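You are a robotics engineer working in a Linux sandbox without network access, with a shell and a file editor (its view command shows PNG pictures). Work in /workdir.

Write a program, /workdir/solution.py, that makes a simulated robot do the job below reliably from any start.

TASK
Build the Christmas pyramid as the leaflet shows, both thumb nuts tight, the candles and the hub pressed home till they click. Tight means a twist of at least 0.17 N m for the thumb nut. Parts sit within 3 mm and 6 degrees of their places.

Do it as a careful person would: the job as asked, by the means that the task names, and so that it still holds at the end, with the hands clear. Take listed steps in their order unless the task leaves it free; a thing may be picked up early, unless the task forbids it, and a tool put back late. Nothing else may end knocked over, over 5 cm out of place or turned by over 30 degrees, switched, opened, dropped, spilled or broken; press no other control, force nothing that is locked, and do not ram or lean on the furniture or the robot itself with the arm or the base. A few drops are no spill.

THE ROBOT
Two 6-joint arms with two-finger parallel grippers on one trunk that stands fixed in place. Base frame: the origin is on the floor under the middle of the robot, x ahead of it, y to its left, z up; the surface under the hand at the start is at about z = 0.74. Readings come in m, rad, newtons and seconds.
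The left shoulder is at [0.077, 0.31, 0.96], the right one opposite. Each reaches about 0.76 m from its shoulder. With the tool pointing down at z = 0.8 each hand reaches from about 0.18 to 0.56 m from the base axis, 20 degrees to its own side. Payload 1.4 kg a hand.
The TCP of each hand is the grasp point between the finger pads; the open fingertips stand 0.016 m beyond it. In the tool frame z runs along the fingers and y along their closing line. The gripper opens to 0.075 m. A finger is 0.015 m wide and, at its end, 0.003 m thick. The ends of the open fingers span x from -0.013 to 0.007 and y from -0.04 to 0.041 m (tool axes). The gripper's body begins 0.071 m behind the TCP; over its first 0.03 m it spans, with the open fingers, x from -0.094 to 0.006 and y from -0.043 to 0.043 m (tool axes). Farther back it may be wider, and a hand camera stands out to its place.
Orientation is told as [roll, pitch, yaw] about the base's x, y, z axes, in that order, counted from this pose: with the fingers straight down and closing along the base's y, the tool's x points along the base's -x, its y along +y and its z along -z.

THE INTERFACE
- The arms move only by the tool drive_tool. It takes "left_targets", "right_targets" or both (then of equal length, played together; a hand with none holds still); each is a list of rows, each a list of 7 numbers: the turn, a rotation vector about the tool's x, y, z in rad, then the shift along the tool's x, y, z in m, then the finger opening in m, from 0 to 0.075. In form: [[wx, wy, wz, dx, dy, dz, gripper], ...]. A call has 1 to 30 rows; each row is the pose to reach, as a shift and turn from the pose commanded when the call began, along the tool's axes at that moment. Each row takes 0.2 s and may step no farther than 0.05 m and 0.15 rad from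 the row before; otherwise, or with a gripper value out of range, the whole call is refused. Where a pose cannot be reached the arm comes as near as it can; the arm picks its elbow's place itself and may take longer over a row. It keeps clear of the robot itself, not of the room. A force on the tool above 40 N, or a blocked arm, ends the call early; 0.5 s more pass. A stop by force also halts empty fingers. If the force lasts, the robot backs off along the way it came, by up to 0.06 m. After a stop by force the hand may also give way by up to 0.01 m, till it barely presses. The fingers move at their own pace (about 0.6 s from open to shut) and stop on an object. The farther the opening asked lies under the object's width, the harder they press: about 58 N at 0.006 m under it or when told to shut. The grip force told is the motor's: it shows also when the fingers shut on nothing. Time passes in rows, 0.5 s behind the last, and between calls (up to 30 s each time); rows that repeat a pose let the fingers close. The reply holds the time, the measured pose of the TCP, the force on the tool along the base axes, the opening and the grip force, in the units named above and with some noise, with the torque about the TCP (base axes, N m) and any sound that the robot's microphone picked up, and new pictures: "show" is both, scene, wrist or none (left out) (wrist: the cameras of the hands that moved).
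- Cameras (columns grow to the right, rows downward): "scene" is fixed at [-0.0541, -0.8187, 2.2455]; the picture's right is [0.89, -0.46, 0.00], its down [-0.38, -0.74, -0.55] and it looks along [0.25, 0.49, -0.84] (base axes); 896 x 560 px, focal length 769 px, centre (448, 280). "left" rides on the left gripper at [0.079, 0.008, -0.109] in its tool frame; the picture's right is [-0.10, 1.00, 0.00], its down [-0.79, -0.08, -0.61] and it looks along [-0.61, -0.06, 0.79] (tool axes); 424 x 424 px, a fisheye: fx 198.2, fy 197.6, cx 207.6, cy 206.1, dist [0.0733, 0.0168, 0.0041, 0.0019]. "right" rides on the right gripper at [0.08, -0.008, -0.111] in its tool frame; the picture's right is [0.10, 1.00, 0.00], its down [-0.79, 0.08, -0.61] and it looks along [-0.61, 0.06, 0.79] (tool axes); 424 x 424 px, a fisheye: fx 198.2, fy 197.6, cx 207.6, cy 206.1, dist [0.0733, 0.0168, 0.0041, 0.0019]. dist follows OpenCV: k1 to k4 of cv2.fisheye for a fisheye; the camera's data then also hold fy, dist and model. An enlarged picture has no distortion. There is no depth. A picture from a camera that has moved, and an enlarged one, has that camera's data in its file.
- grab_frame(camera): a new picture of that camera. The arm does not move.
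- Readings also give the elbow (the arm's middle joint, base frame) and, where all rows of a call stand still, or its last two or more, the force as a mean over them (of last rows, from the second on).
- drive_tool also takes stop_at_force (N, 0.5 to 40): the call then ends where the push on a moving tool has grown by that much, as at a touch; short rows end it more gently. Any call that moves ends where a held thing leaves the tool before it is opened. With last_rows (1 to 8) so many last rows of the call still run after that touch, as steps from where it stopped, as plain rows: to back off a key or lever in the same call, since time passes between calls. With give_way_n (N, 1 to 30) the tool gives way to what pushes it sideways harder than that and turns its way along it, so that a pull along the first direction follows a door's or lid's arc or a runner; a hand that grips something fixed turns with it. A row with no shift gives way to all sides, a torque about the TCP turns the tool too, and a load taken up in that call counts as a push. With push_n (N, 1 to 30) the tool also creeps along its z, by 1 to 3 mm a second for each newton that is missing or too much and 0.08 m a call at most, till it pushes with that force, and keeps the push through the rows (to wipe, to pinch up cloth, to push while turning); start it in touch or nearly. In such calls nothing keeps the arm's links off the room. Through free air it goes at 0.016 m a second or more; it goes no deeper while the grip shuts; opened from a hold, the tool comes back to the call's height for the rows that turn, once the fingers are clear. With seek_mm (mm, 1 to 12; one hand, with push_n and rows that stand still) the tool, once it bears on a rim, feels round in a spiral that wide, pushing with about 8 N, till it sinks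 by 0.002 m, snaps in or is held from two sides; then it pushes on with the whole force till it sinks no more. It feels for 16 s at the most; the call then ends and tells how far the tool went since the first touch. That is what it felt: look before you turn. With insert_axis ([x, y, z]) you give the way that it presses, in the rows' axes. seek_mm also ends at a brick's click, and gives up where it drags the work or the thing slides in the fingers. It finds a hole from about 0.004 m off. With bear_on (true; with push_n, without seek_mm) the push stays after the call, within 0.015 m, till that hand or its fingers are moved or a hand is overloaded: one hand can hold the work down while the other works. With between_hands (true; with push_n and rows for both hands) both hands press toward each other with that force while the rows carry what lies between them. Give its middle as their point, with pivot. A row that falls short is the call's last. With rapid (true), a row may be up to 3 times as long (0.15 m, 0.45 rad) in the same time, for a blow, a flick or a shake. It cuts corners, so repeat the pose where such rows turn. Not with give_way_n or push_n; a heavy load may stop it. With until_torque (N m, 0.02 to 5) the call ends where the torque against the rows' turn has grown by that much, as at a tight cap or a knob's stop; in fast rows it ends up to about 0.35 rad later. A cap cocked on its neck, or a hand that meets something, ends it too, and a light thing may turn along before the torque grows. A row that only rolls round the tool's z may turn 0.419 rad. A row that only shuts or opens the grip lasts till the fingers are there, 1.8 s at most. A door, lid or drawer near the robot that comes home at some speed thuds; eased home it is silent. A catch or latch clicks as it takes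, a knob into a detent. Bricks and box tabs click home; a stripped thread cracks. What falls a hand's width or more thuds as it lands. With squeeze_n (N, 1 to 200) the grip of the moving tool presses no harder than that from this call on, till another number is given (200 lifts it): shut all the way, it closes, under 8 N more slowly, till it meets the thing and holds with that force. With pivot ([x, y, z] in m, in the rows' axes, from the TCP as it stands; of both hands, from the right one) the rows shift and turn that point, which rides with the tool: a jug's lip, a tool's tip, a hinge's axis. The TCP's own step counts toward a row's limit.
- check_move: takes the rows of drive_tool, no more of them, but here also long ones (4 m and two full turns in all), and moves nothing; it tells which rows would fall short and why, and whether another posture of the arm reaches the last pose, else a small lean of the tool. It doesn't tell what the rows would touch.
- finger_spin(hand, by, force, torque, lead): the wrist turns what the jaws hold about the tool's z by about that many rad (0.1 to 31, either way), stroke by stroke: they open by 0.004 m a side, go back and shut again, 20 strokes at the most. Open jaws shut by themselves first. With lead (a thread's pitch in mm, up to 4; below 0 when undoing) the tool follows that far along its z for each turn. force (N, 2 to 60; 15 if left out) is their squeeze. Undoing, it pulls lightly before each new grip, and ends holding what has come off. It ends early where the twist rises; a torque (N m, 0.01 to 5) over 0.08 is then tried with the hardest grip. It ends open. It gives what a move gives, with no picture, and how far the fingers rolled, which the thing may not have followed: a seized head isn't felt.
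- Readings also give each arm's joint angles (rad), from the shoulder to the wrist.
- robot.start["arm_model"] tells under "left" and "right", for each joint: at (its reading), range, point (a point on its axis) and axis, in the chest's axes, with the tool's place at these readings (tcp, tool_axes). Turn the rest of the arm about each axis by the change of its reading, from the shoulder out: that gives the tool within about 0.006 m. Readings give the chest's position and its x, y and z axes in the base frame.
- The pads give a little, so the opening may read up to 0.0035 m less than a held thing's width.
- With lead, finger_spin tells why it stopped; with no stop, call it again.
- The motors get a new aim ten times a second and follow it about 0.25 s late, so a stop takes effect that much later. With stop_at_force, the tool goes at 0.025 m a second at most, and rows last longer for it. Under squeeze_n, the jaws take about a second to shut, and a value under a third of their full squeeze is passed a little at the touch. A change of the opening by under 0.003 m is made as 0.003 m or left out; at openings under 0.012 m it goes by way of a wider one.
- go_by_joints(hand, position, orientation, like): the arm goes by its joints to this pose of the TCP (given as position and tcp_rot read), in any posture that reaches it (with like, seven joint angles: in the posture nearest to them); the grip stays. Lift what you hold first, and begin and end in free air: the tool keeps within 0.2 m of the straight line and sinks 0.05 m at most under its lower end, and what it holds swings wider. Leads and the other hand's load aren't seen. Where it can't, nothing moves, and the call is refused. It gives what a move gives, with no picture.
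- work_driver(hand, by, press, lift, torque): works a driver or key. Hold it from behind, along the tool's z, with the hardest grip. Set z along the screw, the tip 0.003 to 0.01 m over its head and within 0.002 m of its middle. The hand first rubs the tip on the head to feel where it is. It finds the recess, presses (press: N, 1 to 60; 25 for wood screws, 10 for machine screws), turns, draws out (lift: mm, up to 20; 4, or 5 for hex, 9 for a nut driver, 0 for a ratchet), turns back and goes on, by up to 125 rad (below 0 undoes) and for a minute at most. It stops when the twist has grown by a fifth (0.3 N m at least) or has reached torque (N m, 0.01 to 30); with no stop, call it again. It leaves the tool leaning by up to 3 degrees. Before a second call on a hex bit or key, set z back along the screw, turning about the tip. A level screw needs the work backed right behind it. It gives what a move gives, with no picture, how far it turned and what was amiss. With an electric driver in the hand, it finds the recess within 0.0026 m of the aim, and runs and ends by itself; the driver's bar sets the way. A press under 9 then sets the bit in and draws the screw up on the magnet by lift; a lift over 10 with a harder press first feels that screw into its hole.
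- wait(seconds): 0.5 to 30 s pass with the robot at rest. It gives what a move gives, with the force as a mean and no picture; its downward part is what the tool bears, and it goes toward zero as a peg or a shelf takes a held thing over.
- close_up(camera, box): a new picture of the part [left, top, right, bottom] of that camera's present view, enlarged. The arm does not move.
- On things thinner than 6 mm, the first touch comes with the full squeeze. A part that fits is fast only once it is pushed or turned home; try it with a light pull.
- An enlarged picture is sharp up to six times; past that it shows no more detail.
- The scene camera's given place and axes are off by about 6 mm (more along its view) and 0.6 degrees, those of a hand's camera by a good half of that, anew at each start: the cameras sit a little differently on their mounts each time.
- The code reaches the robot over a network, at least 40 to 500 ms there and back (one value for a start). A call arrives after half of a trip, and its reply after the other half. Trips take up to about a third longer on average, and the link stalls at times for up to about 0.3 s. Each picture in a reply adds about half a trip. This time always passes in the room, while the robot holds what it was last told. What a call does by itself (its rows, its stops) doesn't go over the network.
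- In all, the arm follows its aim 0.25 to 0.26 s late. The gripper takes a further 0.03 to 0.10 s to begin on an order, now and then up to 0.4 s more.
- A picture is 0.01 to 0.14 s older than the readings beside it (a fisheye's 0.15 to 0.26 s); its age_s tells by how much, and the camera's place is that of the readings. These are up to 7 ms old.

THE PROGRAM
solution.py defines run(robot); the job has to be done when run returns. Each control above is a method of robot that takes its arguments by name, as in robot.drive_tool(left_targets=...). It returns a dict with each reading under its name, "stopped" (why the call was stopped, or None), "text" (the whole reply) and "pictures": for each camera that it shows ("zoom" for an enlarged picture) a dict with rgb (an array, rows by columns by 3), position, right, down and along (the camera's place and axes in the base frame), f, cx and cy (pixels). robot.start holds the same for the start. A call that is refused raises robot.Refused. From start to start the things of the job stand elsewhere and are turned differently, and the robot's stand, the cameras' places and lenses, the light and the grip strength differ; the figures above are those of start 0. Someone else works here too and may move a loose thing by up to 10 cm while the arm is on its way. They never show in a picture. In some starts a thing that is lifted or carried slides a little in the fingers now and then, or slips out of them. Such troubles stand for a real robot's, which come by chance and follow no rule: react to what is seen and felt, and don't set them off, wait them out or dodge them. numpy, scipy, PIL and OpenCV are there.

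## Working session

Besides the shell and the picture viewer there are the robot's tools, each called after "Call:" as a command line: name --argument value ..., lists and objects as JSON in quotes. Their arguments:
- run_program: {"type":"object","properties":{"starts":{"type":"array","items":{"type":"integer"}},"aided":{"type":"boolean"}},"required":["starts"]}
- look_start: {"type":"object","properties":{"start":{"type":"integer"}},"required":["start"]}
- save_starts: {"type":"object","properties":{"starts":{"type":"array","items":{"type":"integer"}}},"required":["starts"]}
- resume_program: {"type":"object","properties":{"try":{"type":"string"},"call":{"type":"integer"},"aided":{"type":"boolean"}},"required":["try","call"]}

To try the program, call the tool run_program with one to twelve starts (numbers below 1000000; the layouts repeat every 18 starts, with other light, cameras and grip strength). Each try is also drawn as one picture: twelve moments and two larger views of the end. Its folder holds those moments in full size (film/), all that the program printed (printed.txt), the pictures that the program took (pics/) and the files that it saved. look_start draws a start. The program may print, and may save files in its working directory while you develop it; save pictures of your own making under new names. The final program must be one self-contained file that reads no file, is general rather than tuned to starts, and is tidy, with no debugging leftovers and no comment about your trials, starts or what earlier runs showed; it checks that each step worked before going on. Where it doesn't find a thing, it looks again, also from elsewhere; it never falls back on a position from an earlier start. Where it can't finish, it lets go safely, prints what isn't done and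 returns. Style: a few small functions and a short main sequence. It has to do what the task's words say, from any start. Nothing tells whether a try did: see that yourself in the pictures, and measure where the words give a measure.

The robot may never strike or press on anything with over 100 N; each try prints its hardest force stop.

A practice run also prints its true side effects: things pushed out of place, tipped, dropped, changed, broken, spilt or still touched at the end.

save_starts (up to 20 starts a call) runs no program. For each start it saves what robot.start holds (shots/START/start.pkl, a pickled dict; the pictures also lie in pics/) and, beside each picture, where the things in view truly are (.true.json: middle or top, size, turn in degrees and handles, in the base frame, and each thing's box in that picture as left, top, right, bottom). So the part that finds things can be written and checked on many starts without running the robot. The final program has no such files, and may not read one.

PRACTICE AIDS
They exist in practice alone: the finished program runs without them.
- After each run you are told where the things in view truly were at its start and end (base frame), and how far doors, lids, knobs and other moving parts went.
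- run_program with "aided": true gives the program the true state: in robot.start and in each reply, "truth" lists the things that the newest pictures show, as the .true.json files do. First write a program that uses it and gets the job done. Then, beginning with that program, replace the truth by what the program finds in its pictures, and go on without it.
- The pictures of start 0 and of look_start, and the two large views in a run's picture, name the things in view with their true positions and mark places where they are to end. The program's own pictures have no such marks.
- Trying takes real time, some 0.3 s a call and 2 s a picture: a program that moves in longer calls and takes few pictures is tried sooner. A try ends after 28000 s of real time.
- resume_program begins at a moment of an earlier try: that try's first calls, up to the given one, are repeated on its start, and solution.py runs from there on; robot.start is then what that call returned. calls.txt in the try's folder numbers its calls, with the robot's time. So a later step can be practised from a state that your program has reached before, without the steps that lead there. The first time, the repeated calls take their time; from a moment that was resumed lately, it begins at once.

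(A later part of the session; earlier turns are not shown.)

```bash
cd /workdir/dev; cat p06_arm.py p07_world.py
```

```text
# ---------------------------------------------------------------- the arms

DOWN = np.diag([-1.0, 1, -1])
JOINT_PLACES = np.array([[0.06, 0, 0], [0.08, 0, 0], [0.08, 0, 0.264], [0.325, 0, 0.324], [0.325, 0, 0.25],
                         [0.325, 0, 0.2147]])
JOINT_ZERO = np.array([0, 0, pi / 2, pi / 2, pi / 2, 0])
JOINT_LOW = np.array([-1.5, -1.0, 0.45, -1.536, 0.035, -2.059])
JOINT_HIGH = np.array([1.5, 2.06, 3.05, 1.536, 3.107, 2.059])
STIFFNESS = np.array([80.0, 80, 80, 10, 10, 10])
BALL = unit([corner for corner in product((-1, 0, 1), repeat=3) if any(corner)])


def tool_pose(position, roll=0, pitch=0, yaw=0):
    return frame(Rotation.from_euler('xyz', (roll, pitch, yaw)).as_matrix() @ DOWN, position)


class Linkage(Body):
    """An arm's joints. Its estimates: each joint's offset, sag under weight and play, and the shoulder's shift."""

    def __init__(self, belief, side, chest):
        guess = np.r_[np.zeros(6), 0, 2, 1.5, 10, 10, 0, 2, 0, 0, 0, 1.5, 1.2, 0, 0, 0] * 1e-3
        doubt = np.r_[15, 15, 15, 35, 35, 35, 0, 1, 1, 6, 8, 0, 1, 0.6, 0.6, 1, 1.5, 1.5, 2, 2, 2] * 1e-3
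        super().__init__(belief, guess, doubt)
        self.side, self.shoulder = side, chest + 0.3 * side * Y
        self.axes = np.array([-side * Z, Y, Y, Y, side * X, side * Z])
        self.cached = None, None

    def stepped(self, local, change):
        return local + change

    def chain(self, joints):
        """The tool's pose, and a point on each joint's axis with its direction."""
        pose, places, axes = shift(self.shoulder), [], []
        for place, axis, angle in zip(JOINT_PLACES, self.axes, joints - JOINT_ZERO):
            places.append(apply(pose, place))
            axes.append(pose[:3, :3] @ axis)
            pose = pose @ turn(axis * angle, place)
        return pose @ frame(DOWN, (0.281, 0, 0.0837)), np.array(places), np.array(axes)

    def solve(self, poses):
        """The joints for poses of the tool; where one is too far, the elbow comes out straight."""
        x, y, z = ((poses @ (-0.044, 0, -0.1663, 1))[..., :3] - self.shoulder - JOINT_PLACES[0]).T
        heading, (ahead, left, top) = np.arctan2(y, x), (poses[..., :3, :3] @ DOWN).T.swapaxes(0, 1)
        ahead, left = cos(heading) * ahead + sin(heading) * left, cos(heading) * left - sin(heading) * ahead
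        pitch, roll, spin = np.arctan2(ahead[2], top[2]), -np.arcsin(left[2].clip(-1, 1)), np.arctan2(*left[:2])
        out, up = np.hypot(x, y) - 0.02 + 0.074 * sin(pitch), z + 0.074 * cos(pitch)
        upper, fore = 0.264, np.hypot(0.245, 0.06)
        bend = np.arccos(np.clip((out ** 2 + up ** 2 - upper ** 2 - fore ** 2) / (2 * upper * fore), -1, 1))
        lean = np.arctan2(out, up) - np.arctan2(fore * sin(bend), upper + fore * cos(bend))
        elbow = bend + np.arctan2(0.06, 0.245)
        return np.array([-self.side * heading, lean, elbow, pitch + pi - lean - elbow,
                         pi / 2 + self.side * roll, self.side * spin]).T

    def bends(self, joints, play):
        """How much each estimate turns each joint."""
        tool, places, axes = self.chain(joints)
        middles = [*((places[1:3] + places[2:4]) / 2), places[3], places[4], apply(tool, (-0.044, 0, -0.1))]
        weights = -9.81 * np.outer([1.0, 0.9, 0.4, 0.45, 0.8], Z)
        load = [np.cross(middles[max(j - 1, 0):] - places[j], weights[max(j - 1, 0):]).sum(0) @ axes[j]
                for j in range(6)]
        return np.hstack([np.eye(6), np.diag(load), -np.diag(play)])

    def read(self, joints, reading, play):
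        self.joints, self.reading, self.play = joints, reading, play
        self.bending, self.cached = self.bends(joints, play), (None, None)
        self.remainder = inv(self.chain(joints)[0]) @ reading

    def bent(self):
        if self.cached[0] is not self.local:
            self.cached = self.local, self.chain(self.joints + self.bending @ self.local[:18])
        return self.cached[1]

    @property
    def pose(self):
        return shift(self.local[18:]) @ self.bent()[0] @ self.remainder

    def twist(self):
        _, places, axes = self.bent()
        twist = np.zeros((6, len(self.belief.cov)))
        twist[:, self.slot] = np.c_[np.c_[axes, np.cross(places, axes)].T @ self.bending, np.eye(6)[:, 3:]]
        return twist

    def reading_for(self, true, play=np.zeros(6)):
        return true - self.bends(true, play) @ self.local[:18]


def slack_after(state, steps, gap):
    """Which side of its gap each joint lies on after each step."""
    states = []
    for step in steps:
        state = np.clip(state + step / gap, -1, 1)
        states.append(state)
    return np.array(states)


class Arm:
    def __init__(self, robot, belief, name):
        self.robot, self.name, self.side = robot, name, 1 if name == 'left' else -1
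        self.linkage = Linkage(belief, self.side, np.array(robot.start['chest position']))
        self.hand = Body(belief, np.eye(4), spread(0.2, 0.8), self.linkage)
        self.linkage.read(*self.posture(robot.start), np.zeros(6))
        self.clicked = False
        self.note(robot.start)
        self.aim, self.sure, self.opening = self.linkage.reading, False, self.width
        self.held = self.grasp = self.twin = None
        self.lag, self.droop = np.array([4.4, 12, 9, 9, 10, 7]) * 1e-3, np.array([0, -2, 0, 0, 0, 0]) * 1e-3
        picture = robot.start['pictures'][name]
        axes = Rotation.from_matrix(np.c_[picture['right'], picture['down'], picture['along']]).as_matrix()
        self.camera = Body(belief, inv(self.aim) @ frame(axes, picture['position']), spread(0.4, 3), self.hand)
        self.lens, self.white = View(picture), table_tone(picture['rgb'])
        self.fingers = [Part(belief, 'finger', finger_shape(side).done()) for side in (-1, 1)]
        self.palm, self.casing = palm_shape(self.side).done(), lens_shape(self.side).done()
        self.place_fingers()

    @property
    def pose(self):
        return self.hand.pose

    @property
    def joints(self):
        return self.solve(self.pose)

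    @property
    def motors(self):
        return self.linkage.solve(self.linkage.reading)

    def solve(self, pose):
        return self.linkage.solve(shift(-self.linkage.local[18:]) @ pose @ inv(self.hand.local))

    def pose_at(self, joints):
        return shift(self.linkage.local[18:]) @ self.linkage.chain(joints)[0] @ self.hand.local

    def awkwardness(self, poses):
        """A cost for poses of the tool, which grows near the joints' limits and as the elbow gets straight."""
        motors = self.solve(poses) - self.linkage.bending @ self.linkage.local[:18]
        leeway = np.minimum(motors - JOINT_LOW, JOINT_HIGH - motors).min(-1)
        cost = (3 * np.maximum(0.23 - leeway, 0) + 1.2 * np.maximum(1.45 - motors[..., 2], 0)
                + 0.1 * np.abs(motors[..., 5]) + 0.2 * np.abs(motors[..., 4] - pi / 2))
        return np.where(leeway > 0.03, cost, np.inf)

    def posture(self, reply):
        joints = np.delete(reply[self.name + '_joint angles'], 2)
        told = tool_pose(reply[self.name + '_position'], *reply[self.name + '_tcp_rot'])
        return joints, frame(blend(told, self.linkage.chain(joints)[0], 0.5)[:3, :3], told[:3, 3])

    def note(self, reply):
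        self.width = reply[self.name + '_gripper_width']
        self.torque = reply[self.name + '_wrist_torque'][2]
        self.clicked |= 'snap' in reply['text'] or 'click' in reply['text']

    def place_fingers(self):
        for side, finger in zip((-1, 1), self.fingers):
            finger.put(shift(side * self.width / 2 * Y), spread(0.05, (0.1, 0.3, 0.1)), self.hand)

    def moved(self, reply, path=()):
        """Takes in the readings after a move along a path of joint angles."""
        joints, reading = self.posture(reply)
        steps = np.diff([self.motors, *path, self.linkage.solve(reading)], axis=0)
        self.linkage.read(joints, reading, slack_after(self.linkage.play, steps, 0.003)[-1])
        kept = np.exp(-norm(steps.sum(0)) / 0.5)
        self.hand.local = blend(np.eye(4), self.hand.local, kept)
        self.hand.fade(kept)
        self.hand.loosen(np.hypot(np.sqrt(1 - kept ** 2) * spread(0.2, 0.8), spread(0.06, 0.15)))
        self.note(reply)
        self.place_fingers()

    def drive(self, aims, path=(), **options):
        """Tells the arm some joint angles, one for each row."""
        poses, aims = [self.aim], np.clip([self.linkage.solve(self.aim), *aims], JOINT_LOW, JOINT_HIGH)
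        for last, joints in zip(aims, aims[1:]):
            count = int(1.05 * stride(poses[-1], self.linkage.chain(joints)[0], 0.05, 0.15)) + 1
            poses += [self.linkage.chain(between)[0] for between in np.linspace(last, joints, count + 1)[1:]]
        for start in range(1, len(poses), 30):
            rows = [[*map(float, twist_of(inv(self.aim) @ pose)), float(self.opening)] for pose in poses[start:][:30]]
            reply = self.robot.drive_tool(**{self.name + '_targets': rows}, **options)
            self.aim = poses[start:][:30][-1]
            self.note(reply)
            dev_call(self, poses, options, reply)  #DEV
            if reply['stopped'] or 'out of reach' in reply['text']:
                self.interrupted(reply)
                self.twin.interrupted(reply)
                raise Trouble(f'the {self.name} hand was stopped: {reply["stopped"] or "out of reach"}')
        self.moved(reply, path)
        return reply

    def interrupted(self, reply):
        self.moved(reply)
        self.hand.loosen(spread(0.3, 1))
        self.aim, self.sure = self.linkage.reading, False

    def pin_aim(self):
        """Rows count from the pose last told, so after a stop that pose is told anew."""
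        angles = Rotation.from_matrix(self.aim[:3, :3] @ DOWN).as_euler('xyz')
        reply = self.robot.go_by_joints(hand=self.name, position=self.aim[:3, 3].tolist(), orientation=angles.tolist())
        dev_call(self, [self.aim], dict(pin=1), reply)  #DEV
        self.moved(reply)
        self.sure = not reply['stopped']

    @property
    def lead(self):
        return self.linkage.solve(self.aim) - self.motors

    def follow(self, path, rest=0, free=True, **options):
        """Drives along true joint angles, leading each motor by the lag of its friction, which it learns."""
        steps = np.diff([self.joints, *path], axis=0)
        plays = slack_after(self.linkage.play, steps, 0.003)
        motors = np.array([self.linkage.reading_for(*state) for state in zip(path, plays)])
        sides = slack_after(np.clip((self.lead - self.droop) / self.lag, -1, 1), steps, 0.0015)
        aims = motors + self.droop + sides * self.lag
        reply = self.drive([*aims, *aims[-1:].repeat(rest, 0)], motors[:-2], **options)
        miss = self.lead - self.droop - sides[-1] * self.lag
        dev_log('     miss', (miss * 1000).round(0), sides[-1].round(1), (self.pose - self.pose_at(path[-1]))[:3, 3] * 1000)  #DEV
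        if free and self.sure:
            telling = (np.abs(slack_after(np.zeros(6), steps, 0.012)[-1]) == 1) * np.clip(miss, -0.008, 0.008)
            self.lag = np.maximum(self.lag + 0.1 * telling * sides[-1], 0.002)
            self.droop = self.droop + 0.1 * telling
        return reply

    def bear(self, force, at):
        """Pushes straight down with a point of the tool, by leading each joint as far as its softness asks."""
        _, places, axes = self.linkage.chain(self.joints)
        lead = np.cross(axes, at - places) @ (-force * Z) / STIFFNESS
        start, end = self.linkage.solve(self.aim), self.motors + self.droop + lead + np.clip(lead, -self.lag, self.lag)
        self.drive([*np.linspace(start, end, int(np.abs(end - start).max() / 0.035) + 3)[1:], end])

    def slide(self, *poses, pace=10 * MM, **options):
        """Moves the tool along straight lines."""
        path = []
        for a, b in zip([self.pose, *poses], poses):
            count = int(stride(a, b, pace, 0.07)) + 2
            path += [self.solve(blend(a, b, share)) for share in np.linspace(0, 1, count + 1)[1:]]
        return self.follow(path, **options)

    def sweep(self, corners, **options):
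        """Moves by the joints through some postures, starting and ending gently."""
        corners = np.array([self.joints, *corners])
        fine = np.vstack([np.linspace(a, b, 12, endpoint=False) for a, b in zip(corners, corners[1:])] + [corners[-1]])
        poses = [self.pose_at(joints) for joints in fine]
        rows = np.cumsum([0] + [stride(a, b, 0.03, 0.1) + 1e-6 for a, b in zip(poses, poses[1:])])
        speeds = np.r_[0.4, np.ones(int(rows[-1])), 0.6, 0.25]
        marks = np.cumsum(speeds) / speeds.sum() * rows[-1]
        return self.follow(np.transpose([np.interp(marks, rows, joint) for joint in fine.T]), **options)

    def grip(self, opening, **options):
        self.opening = np.clip(opening, 0, 0.075)
        return self.drive([self.motors + self.droop], **options)

    def solids(self):
        return [(self.palm, self.pose)] + [finger.solid for finger in self.fingers]

    def balls(self, joints):
        """Middles of balls that hold the links from the elbow to the wrist."""
        _, places, axes = self.linkage.chain(joints)
        return np.vstack([np.linspace(places[2], places[3], 7),
                          np.linspace(places[4], places[4] + 0.06 * self.side * axes[4], 3)])

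    def skin(self, opening):
        """Points over the hand in the tool's axes."""
        fingers = [finger.shape.cloud + side * opening / 2 * Y for side, finger in zip((-1, 1), self.fingers)]
        return np.vstack([*fingers, self.palm.cloud, self.casing.cloud])

    def obstacle(self, pose):
        balls = self.balls(self.solve(pose))[:, None] + 0.055 * BALL
        return np.vstack([apply(pose, self.skin(self.width)), balls.reshape(-1, 3)])


# ---------------------------------------------------------------- the world

KIT = dict(board=2, leaflet=1, base=1, turntable=1, bar=1, hub=1, column=2, vane=6, candle=2, nut=2)
GOOD_FIT = 0.55


class World:
    def __init__(self, robot):
        self.robot, self.belief = robot, Belief()
        self.arms = self.left, self.right = [Arm(robot, self.belief, name) for name in ('left', 'right')]
        self.left.twin, self.right.twin = self.right, self.left
        self.parts = [Part(self.belief, kind) for kind, count in KIT.items() for _ in range(count)]
        self.base = self.all('base')[0]

    def all(self, kind):
        return [part for part in self.parts if part.kind == kind]

    def known(self):
        return [part for part in self.parts if part.known]

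    def solids(self, but=None):
        return [part.solid for part in self.known() if part is not but] + self.left.solids() + self.right.solids()

    def shoot(self, arm, points=None):
        """A new picture of a hand's camera, enlarged round some points if they are given."""
        if points is None:
            return View(self.robot.grab_frame(camera=arm.name)['pictures'][arm.name], arm.camera, arm.white)
        pixels = arm.lens.project(apply(inv(arm.camera.pose), points))
        side = int(np.clip(np.ptp(pixels, axis=0).max() + 16, 72, 280))
        left, top = np.clip((pixels.min(0) + pixels.max(0) - side) / 2, 2, arm.lens.size - side - 2).astype(int).tolist()
        reply = self.robot.close_up(camera=arm.name, box=[left, top, left + side, top + side])
        return View(reply['pictures']['zoom'], arm.camera, arm.white)

    def track(self, view, part):
        """Fits a part as if it had stayed and, where that is poor, as if it had moved; keeps a good fit."""
        fit, cov = Fit(self, part, view), self.belief.cov.copy()
        for scale, good in ((1, 0.8), (3, GOOD_FIT)):
            if part.kind != 'finger' and fit.share < good and fit.expected > 20:
                kept, self.belief.cov = self.belief.cov, cov.copy()
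                part.unsettle(scale)
                loose = Fit(self, part, view)
                if loose.share > max(fit.share + 0.08, GOOD_FIT + 0.03 * scale) and loose.count > 0.6 * fit.expected:
                    fit = loose
                    DEV['fits'].append(f'MOVED{scale}')  #DEV
                else:
                    self.belief.cov = kept
        dev_fit(self, fit)  #DEV
        if fit.share > GOOD_FIT:
            fit.keep()
        return fit.share > GOOD_FIT

    def see(self, view, parts):
        """Fits parts to a view, one after the other; tells which of them were found there."""
        found = [part for part in parts if self.track(view, part)]
        dev_views(self, view, parts, found)  #DEV
        return found


class Room:
    """What one arm must keep clear of, as things stand now."""

    def __init__(self, world, arm, other_poses=None, but=None):
        self.arm, self.skins, other = arm, {}, arm.twin
        clouds = [part.cloud for part in world.known() if part not in (arm.held, but)]
        clouds += [other.obstacle(pose) for pose in ([other.pose] if other_poses is None else other_poses)]
        self.tree = cKDTree(np.vstack(clouds), balanced_tree=False)
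        self.load = apply(arm.held.local, arm.held.shape.cloud[::3]) if arm.held else None

    def distances(self, points):
        nearest = self.tree.query(points, distance_upper_bound=0.025)[0]
        return np.minimum(np.minimum(nearest, 0.025), np.minimum(points[:, 2] - TABLE + MM, points[:, 0] - 0.11))

    def gap(self, pose, opening, loaded=False):
        """The arm's least distance from things beyond a margin, which grows away from the fingertips."""
        if opening not in self.skins:
            skin = self.arm.skin(opening)
            self.skins[opening] = skin, np.clip(0.07 * norm(skin * (1, 0, 1) - 0.016 * Z, axis=1) + 2 * MM, 0, 0.011)
        skin, margin = self.skins[opening]
        gaps = [self.distances(apply(pose, skin)) - margin,
                self.tree.query(self.arm.balls(self.arm.solve(pose)), distance_upper_bound=0.08)[0] - 0.05]
        if loaded and self.load is not None:
            gaps.append(self.distances(apply(pose, self.load)) - 3 * MM)
        return min(gap.min() for gap in gaps)

    def passable(self, corners, opening, end_gaps):
        """Whether a way by the joints is free; more room is asked for away from its ends."""
        corners = np.array(corners)
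        way = np.vstack([np.linspace(a, b, int(np.abs(b - a) @ (25, 25, 20, 14, 12, 7)) + 3)[1:]
                         for a, b in zip(corners, corners[1:])])[:-1]
        for joints in way[RANDOM.permutation(len(way))]:
            wanted = min(0.012, *(gap - MM + 0.02 * norm(joints - end) for gap, end in zip(end_gaps, corners[[0, -1]])))
            if self.gap(self.arm.pose_at(joints), opening, True) < wanted:
                return False
        return True


def travel(world, arm, pose, opening=None, rest=1):
    """Takes the hand to a pose by a free way, with its fingers going to an opening."""
    if not arm.sure:
        arm.pin_aim()
    room, start, end = Room(world, arm), arm.joints, arm.solve(pose)
    opening = arm.opening if opening is None else opening
    widest = max(arm.width, opening)
    end_gaps = [min(room.gap(at, widest, True), 4 * MM) for at in (arm.pose, pose)]
    for attempt in range(80):
        lift = np.array([0, -0.25, -0.6, 0.5, 0, 0]) * 0.12 * min(attempt, 6)
        stray = RANDOM.standard_normal((2, 6)) * min(0.012 * max(attempt - 6, 0), 0.4)
        vias = np.clip([start, end] + lift + stray, JOINT_LOW + 0.12, JOINT_HIGH - 0.12)
        corners = [*vias, end] if attempt else [end]
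        if room.passable([start, *corners], widest, end_gaps):
            break
    else:
        raise Trouble(f'the {arm.name} hand has no free way')
    dev_log('travel', arm.name, attempt, np.array(end_gaps) * 1000)  #DEV
    arm.opening = opening
    arm.sweep(corners, rest=rest)


def park(world, arm):
    pose = tool_pose((0.26, 0.42 * arm.side, 0.99), yaw=0.5 * arm.side)
    if norm(arm.pose[:3, 3] - pose[:3, 3]) > 0.03:
        travel(world, arm, pose)
```

```bash
cd /workdir/dev; cat p09_plan.py p10_work.py
```

```text
# ---------------------------------------------------------------- grasps

SPINS = [turn(Z * k * pi / 12) for k in range(24)]
FLIPS = [np.eye(4), turn(Z * pi), turn(X * pi), turn(Y * pi)]
SYMMETRIES = dict(base=FLIPS[:1], turntable=SPINS, candle=SPINS, nut=SPINS, hub=SPINS, vane=FLIPS[:1], bar=FLIPS,
                  column=[flip @ spin for flip in FLIPS[::2] for spin in SPINS])

# Where each part may be pinched: x and z on it, how far the fingertips pass that point, its width there, a cost.
PINCHES = dict(base=[(62, 25, 5, 22, 0), (-62, 25, 5, 22, 0)],
               turntable=[(0, 82, 14, 6, 0), (0, 122, 9, 6, 0.5)],
               candle=[(0, 38, 11, 11.8, 0), (0, 38, 3.5, 11.8, 0.3), (0, 12, 3.5, 11.8, 1)],
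               column=[(0, 36, 11, 20, 0), (0, 36, 6, 20, 0.2), (0, 0, 6, 18, 0.6)],
               bar=[(0, 0, 2.5, 24, 0), (0, 0, 1, 24, 0.2), (31, 0, 2.5, 24, 0.4), (50, 0, 2, 24, 0.8)],
               nut=[(0, 13, 5, 24.6, 0), (0, 13, 3.5, 24.6, 0.3)],
               hub=[(0, 29, 9, 14, 0), (0, 9, 5, 54, 0.6)],
               vane=[(9, 9, 6, 8.7, 0), (9, 9, 3.5, 8.7, 0.2), (26, 8, 4, 8.7, 1), (0, -6, 4, 5.6, 1)])
CLEAR = dict(base=30, turntable=76, candle=48, column=34, bar=60, nut=34, hub=42, vane=36)


class Grasp:
    """A pose of the tool in a part's frame."""

    def __init__(self, kind, pose, width, depth, cost):
        self.kind, self.pose, self.width, self.depth, self.cost = kind, pose, width, depth, cost
        self.clear = CLEAR[kind] * MM
        self.wide, self.ajar = round(width + 0.014, 4), round(width + 0.009, 4)

    def turned(self, symmetry):
        return Grasp(self.kind, symmetry @ self.pose, self.width, self.depth, self.cost)


@cache
def grasps(kind):
    """All pinches of a part in which nothing but the pads touches it, the best first."""
    found, yaws = [], dict(vane=(0, 180), base=range(0, 360, 30), bar=(0, 180)).get(kind, (0,))
    hand = np.vstack([finger_shape(1).done().cloud, palm_shape(1).done().cloud])
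    tree = cKDTree(hand)
    for (x, z, depth, width, cost), pitch, yaw in product(PINCHES[kind], radians(range(-180, 180, 15)), radians(yaws)):
        pose = tool_pose((x * MM, 0, z * MM), 0, pitch, yaw) @ shift((depth - 16) * MM * Z)
        cloud = apply(inv(pose), SHAPES[kind].cloud)
        cloud[:, 1] = np.abs(cloud[:, 1]) - width * MM / 2
        beside = cloud[(cloud[:, 1] > MM) | (cloud[:, 2] < -0.055)]
        if not len(beside) or tree.query(beside, distance_upper_bound=0.01)[0].min() > 2.5 * MM:
            found.append(Grasp(kind, pose, width * MM, depth * MM, cost + min(abs(pitch), 1.2)))
    return sorted(found, key=lambda grasp: grasp.cost)


def backed(pose, distance):
    return pose @ shift(-distance * Z)


def raised(pose, height):
    return shift(height * Z) @ pose


def easiest(room, poses, opening, clear, rise):
    """Of some tool poses, the cost and number of the best one that the hand can back away from and rise from."""
    poses = np.array(poses)
    ways = np.array([poses, raised(poses, rise), backed(poses, 0.015), backed(poses, clear)])
    costs = np.max([room.arm.awkwardness(way) for way in ways], axis=0)
    for k in np.argsort(costs)[:np.isfinite(costs).sum()]:
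        if all(room.gap(pose, opening) > 0 for pose in ways[:, k]):
            return costs[k], k
    return np.inf, None


def pick_cost(room, part, grasp):
    """The cost of taking a part from where it lies, and the grasp turned as suits best."""
    turned = [grasp.turned(symmetry) for symmetry in SYMMETRIES[part.kind]]
    cost, k = easiest(room, [part.pose @ option.pose for option in turned], grasp.wide, grasp.clear, 0.03)
    return cost, turned[k or 0]


def put_cost(room, step, grasp):
    """The cost of putting a part held so in a seat, and its best pose there on the host."""
    goals = step.goals()
    cost, k = easiest(room, step.host.pose @ goals @ grasp.pose, grasp.ajar, grasp.clear, step.rise)
    return cost + grasp.cost, goals[k or 0]


def plan_pick(world, part, step):
    """The arm and grasp for a part: best of all one that also serves to put it in its seat."""
    best = np.inf, None, None
    for arm in sorted(world.arms, key=lambda arm: -arm.side * part.middle[1]):
        room, without = Room(world, arm, []), Room(world, arm, [], part)
        for grasp in grasps(part.kind):
            if grasp.cost < best[0]:
                cost, turned = pick_cost(room, part, grasp)
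                if cost + grasp.cost < best[0]:
                    cost += min(put_cost(without, step, turned)[0], 10 + grasp.cost)
                    best = min(best, (cost, arm, turned), key=lambda option: option[0])
    if best[1] is None:
        raise Trouble(f'no hand can take the {part.kind} where it lies')
    dev_log('plan', part.kind, best[1].name, '%.2f' % best[0], dev_fmt(best[2].pose))  #DEV
    return best[1:]


# ---------------------------------------------------------------- picking and putting

class Step:
    """A step of the leaflet: the seats of one kind of part on its host, and how deep their holes are (mm)."""

    def __init__(self, world, kind, host, seats, depth, clicks=False, spindle=None):
        self.parts, self.kind, self.host, self.seats = world.all(kind), kind, host, seats
        self.depth, self.clicks, self.spindle = depth * MM, clicks, spindle
        self.rise = self.depth + (0.044 if spindle else 0.016)

    def goals(self):
        """Every pose on the host that the next part may take."""
        taken = [part.local[:3, 3] for part in self.parts if part.fitted]
        return np.array([seat @ symmetry for seat in self.seats for symmetry in SYMMETRIES[self.kind]
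                         if all(norm(seat[:3, 3] - place) > 9 * MM for place in taken)])

    def mouths(self, goal):
        """Where the part's origin is when it meets each of its holes or pins, as points on some body."""
        mouth = self.host, goal[:3, 3] + self.depth * Z
        return [(self.spindle, 0.139 * Z)] * bool(self.spindle) + [mouth] * bool(self.depth)


def look(world, arm, part):
    """Takes an enlarged picture of a part and of the work near it; fails if the part is not where it should be."""
    near = norm((part.middle - world.base.middle)[:2]) < 0.12
    parts = [other for other in world.parts if near and other.fitted and other is not part] + [part]
    points = np.vstack([other.cloud[::7] for other in parts])
    view = world.shoot(arm, points[norm(points - part.middle, axis=1) < part.shape.radius + 0.06])
    found = world.see(view, parts)
    if part not in found and not (part.fitted and found):
        raise Trouble(f'the {part.kind} is not seen where it should be')
    return part in found


def settle_in_pads(part, grasp):
    """Where a part comes to lie in the tool's frame when the pads close on it."""
    pinch = apply(part.local @ grasp.pose, (0.016 - grasp.depth) * Z)
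    if part.kind in ('vane', 'bar'):
        straighten = swing((part.local @ grasp.pose)[:3, 1], Y)
    else:
        straighten = swing(part.local[:3, 2], part.local[:3, 2] * (1, 0, 1))
    part.local = shift(-pinch[1] * Y) @ turn(straighten, pinch) @ part.local
    part.loosen(spread((1, 1, 1.5), (0.5, 0.3, 0.5)), part.parent.pose @ shift(pinch))


def reach_round(world, arm, part, grasp):
    """Brings the open fingers round a part, by sight."""
    arm.grasp = grasp
    travel(world, arm, backed(part.pose @ grasp.pose, grasp.clear), grasp.wide)
    for distance in (0.014, 0):
        look(world, arm, part)
        arm.slide(backed(part.pose @ grasp.pose, distance), pace=7 * MM)
    dev_log('grasp error', dev_fmt(inv(part.pose @ grasp.pose) @ arm.pose))  #DEV


def close_on(world, arm, part, grasp):
    reach_round(world, arm, part, grasp)
    arm.grip(0, squeeze_n=40)
    if abs(arm.width - grasp.width + MM) > 3.5 * MM:
        raise Trouble(f'the {part.kind} is not in the fingers')


def take(arm, part):
    part.attach(arm.hand)
    settle_in_pads(part, arm.grasp)
    arm.held, arm.clicked, part.fitted = part, False, False


def pick(world, arm, part, grasp):
    park(world, arm.twin)
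    close_on(world, arm, part, grasp)
    take(arm, part)
    arm.slide(raised(arm.pose, 0.03), pace=7 * MM)
    look(world, arm, part)
    dev_log('in hand', dev_fmt(part.local @ grasp.pose))  #DEV


def let_go(arm, parent=None):
    """Opens the fingers and backs the hand away."""
    if arm.held:
        arm.held.attach(parent)
    arm.held = None
    arm.grip(arm.grasp.ajar)
    arm.slide(backed(arm.pose, arm.grasp.clear), pace=8 * MM)


def as_held(arm):
    grasp = arm.grasp
    return Grasp(grasp.kind, inv(arm.held.local), grasp.width, grasp.depth, grasp.cost)


def find_mouth(world, arm, attitude, body, point):
    """Lowers the held part lightly on a hole, aiming anew by sight, till it goes in."""
    part = arm.held

    def over(height):
        return frame(attitude()[:3, :3], apply(body.pose, point) + stray + height * MM * Z) @ inv(part.local)

    def sunk():
        return (apply(body.pose, point)[2] - part.pose[2, 3]) / MM

    for attempt in range(12):
        stray = np.r_[RANDOM.standard_normal(2), 0] * min(0.25 * max(attempt - 1, 0), 1.2) * MM
        arm.slide(over(5), pace=5 * MM, free=False)
        look(world, arm, part)
        dev_log('hover', (part.pose[:3, 3] - apply(body.pose, point)) * 1000)  #DEV
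        arm.slide(over(2.5), over(-8), pace=2.6 * MM, free=False)
        dev_log('PECK', part.kind, attempt, (part.pose[:3, 3] - apply(body.pose, point)) * 1000)  #DEV
        if 1 < sunk() < 5:
            arm.bear(3, part.pose[:3, 3])
            look(world, arm, part)
            dev_log('  nudged', (part.pose[:3, 3] - apply(body.pose, point)) * 1000)  #DEV
        if sunk() > 4:
            return
    raise Trouble(f'the {part.kind} does not go in')


def lower_home(world, arm, step, goal):
    """Lowers the held part, which is in its hole, on to its seat, and presses it till it clicks if it should."""
    part = arm.held
    for height in (0.012, -0.002):
        if (part.pose - step.host.pose @ goal)[2, 3] > max(height + 3 * MM, MM):
            arm.slide(raised(step.host.pose @ goal @ inv(part.local), height), pace=6 * MM, free=False)
            look(world, arm, part)
            dev_log('lowered', dev_fmt(inv(step.host.pose @ goal) @ part.pose))  #DEV
    for force in (20, 27, 34):
        if step.clicks and not arm.clicked:
            arm.bear(force, part.pose[:3, 3])
            arm.bear(0, part.pose[:3, 3])
            look(world, arm, part)
            dev_log('pressed', force, arm.clicked, dev_fmt(inv(step.host.pose @ goal) @ part.pose))  #DEV


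def put(world, arm, step):
    part, (cost, goal) = arm.held, put_cost(Room(world, arm), step, as_held(arm))
    if cost == np.inf:
        raise Trouble(f'the {part.kind} cannot be put in its place as it is held')
    dev_log('put', part.kind, '%.2f' % cost, (step.host.pose @ goal @ inv(part.local))[:3, :3].T.ravel())  #DEV
    travel(world, arm, raised(step.host.pose @ goal @ inv(part.local), step.rise))
    look(world, arm, part)
    for body, point in step.mouths(goal):
        find_mouth(world, arm, lambda: step.host.pose @ goal, body, point)
    lower_home(world, arm, step, goal)
    let_go(arm, step.host)
    part.loosen(spread(1, (0.5, 0.5, 1)))
    part.fitted = True
    seen = look(world, arm, part)
    dev_log('LEFT', part.kind, dev_fmt(inv(goal) @ part.local), seen, arm.clicked)  #DEV
    part.tie(step.host.pose @ goal, spread((1.2, 1.2, 2 if part.kind in ('vane', 'bar') else 90), 0.5), step.host)


def clear_spot(world):
    """A free place on the table where each hand can get straight over the rod on its side."""
    base = world.base
    nearest = np.mean([board.middle[0] for board in world.all('board')]) - 0.095
    spots = np.array(list(product(np.arange(max(nearest, 0.33), 0.56, 0.004), np.arange(-0.12, 0.12, 0.004))))
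    others = [part for part in world.known() if part is not base]
    ways = np.linspace(spots, base.middle[:2], 6)[:-2]
    room = cKDTree(np.vstack([part.cloud[:, :2] for part in others])).query(ways)[0].min(0)
    elbow_room = cKDTree([part.middle[:2] for part in others]).query(spots)[0]
    reach = norm(np.abs(spots) - (0.06, -0.238), axis=1)
    cost = (np.maximum(reach, 0.4) + 0.1 * norm(spots - (0.36, -0.02), axis=1)
            + 0.3 * np.maximum(0.18 - elbow_room, 0) + 9 * np.maximum(0.088 - room, 0))
    return frame(rotation(Z * pi * (base.pose[0, 0] < 0)), (*spots[cost.argmin()], TABLE))


# ---------------------------------------------------------------- the nuts

TWIST = 0.24


def spin_poses(arm, nut):
    """Tool poses straight over a nut, in the order of the longest stroke that the arm can make there."""
    heading = np.arctan2(*(nut.middle - arm.linkage.shoulder)[1::-1])
    poses = np.array([tool_pose(apply(nut.pose, 0.0245 * Z), yaw=yaw) for yaw in heading + np.arange(2.2, -2.2, -0.13)])
    gaps = np.flatnonzero(np.r_[True, arm.awkwardness(poses) == np.inf, True])
    longest = np.diff(gaps).argmax()
    return poses[gaps[longest]:gaps[longest + 1] - 1]


def steady_frame(world, arm, nut):
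    """Forks the fingers round the end of the cross bar that is far from a nut, so that the pyramid cannot swing."""
    bar = world.all('bar')[0]
    end = turn(-Z * np.sign(nut.local[1, 3]) * pi / 2)
    forks = [inv(bar.local) @ end @ tool_pose((0.062, 0, 0.107), 0, *angles) @ shift(-0.005 * Z)
             for lean in radians(range(45, 80, 5)) for angles in ((lean, 0), (-lean, pi))]
    k = easiest(Room(world, arm, spin_poses(arm.twin, nut)[::3]), bar.pose @ forks, 0.048, 0.04, 0)[1]
    if k is None:
        raise Trouble('the pyramid cannot be steadied')
    dev_log('hold', (bar.pose @ forks[k])[:3, :3].T)  #DEV
    park(world, arm.twin)
    reach_round(world, arm, bar, Grasp('nut', forks[k], 0.034, 0, 0))
    arm.grip(0.028)


def grip_nut(world, arm, nut):
    """Grips a nut with the wrist wound back; tells the joints for the stroke that is to follow."""
    nut.loosen(spread(0.1, (0.1, 0.1, 1)))
    world.base.unsettle(0.5)
    look(world, arm, nut)
    poses = spin_poses(arm, nut)
    arm.slide(poses[0], pace=6 * MM, free=False)
    arm.grip(0, squeeze_n=60)
    if abs(arm.width - 0.024) > 3 * MM:
        raise Trouble('the nut is not in the fingers')
    return arm.solve(raised(poses[1:], -MM))


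def tighten(world, arm, nut):
    """Turns a nut, in ever shorter steps, till the twist has grown well beyond that of its free run."""
    readings, twists = [0.08], [0, 0]
    for _ in range(24):
        stroke = rest = grip_nut(world, arm, nut)
        while len(rest):
            steps, rest = np.split(rest, [1 if twists[-1] > 0.1 else 6])
            arm.follow(steps, free=False)
            readings.append(arm.torque)
            twists.append(arm.torque - min(np.median(readings), 0.11))
            dev_log('TW', len(steps), '%.2f' % twists[-1], arm.lead * 1000)  #DEV
            if min(twists[-2:]) > TWIST:
                return
        arm.grip(arm.grasp.wide)
        arm.follow(stroke[::-1])
    raise Trouble('the nut does not get tight')


def screw_on(world, nut):
    arm = world.left if nut.middle[1] > world.base.middle[1] else world.right
    arm.grasp = grasps('nut')[0]
    steady_frame(world, arm.twin, nut)
    travel(world, arm, raised(spin_poses(arm, nut)[0], 0.025), arm.grasp.wide)
    look(world, arm, nut)
    arm.slide(raised(spin_poses(arm, nut)[0], 0.008), pace=6 * MM)
    tighten(world, arm, nut)
    let_go(arm)
    let_go(arm.twin)
    world.base.unsettle()
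    look(world, arm, nut)
```

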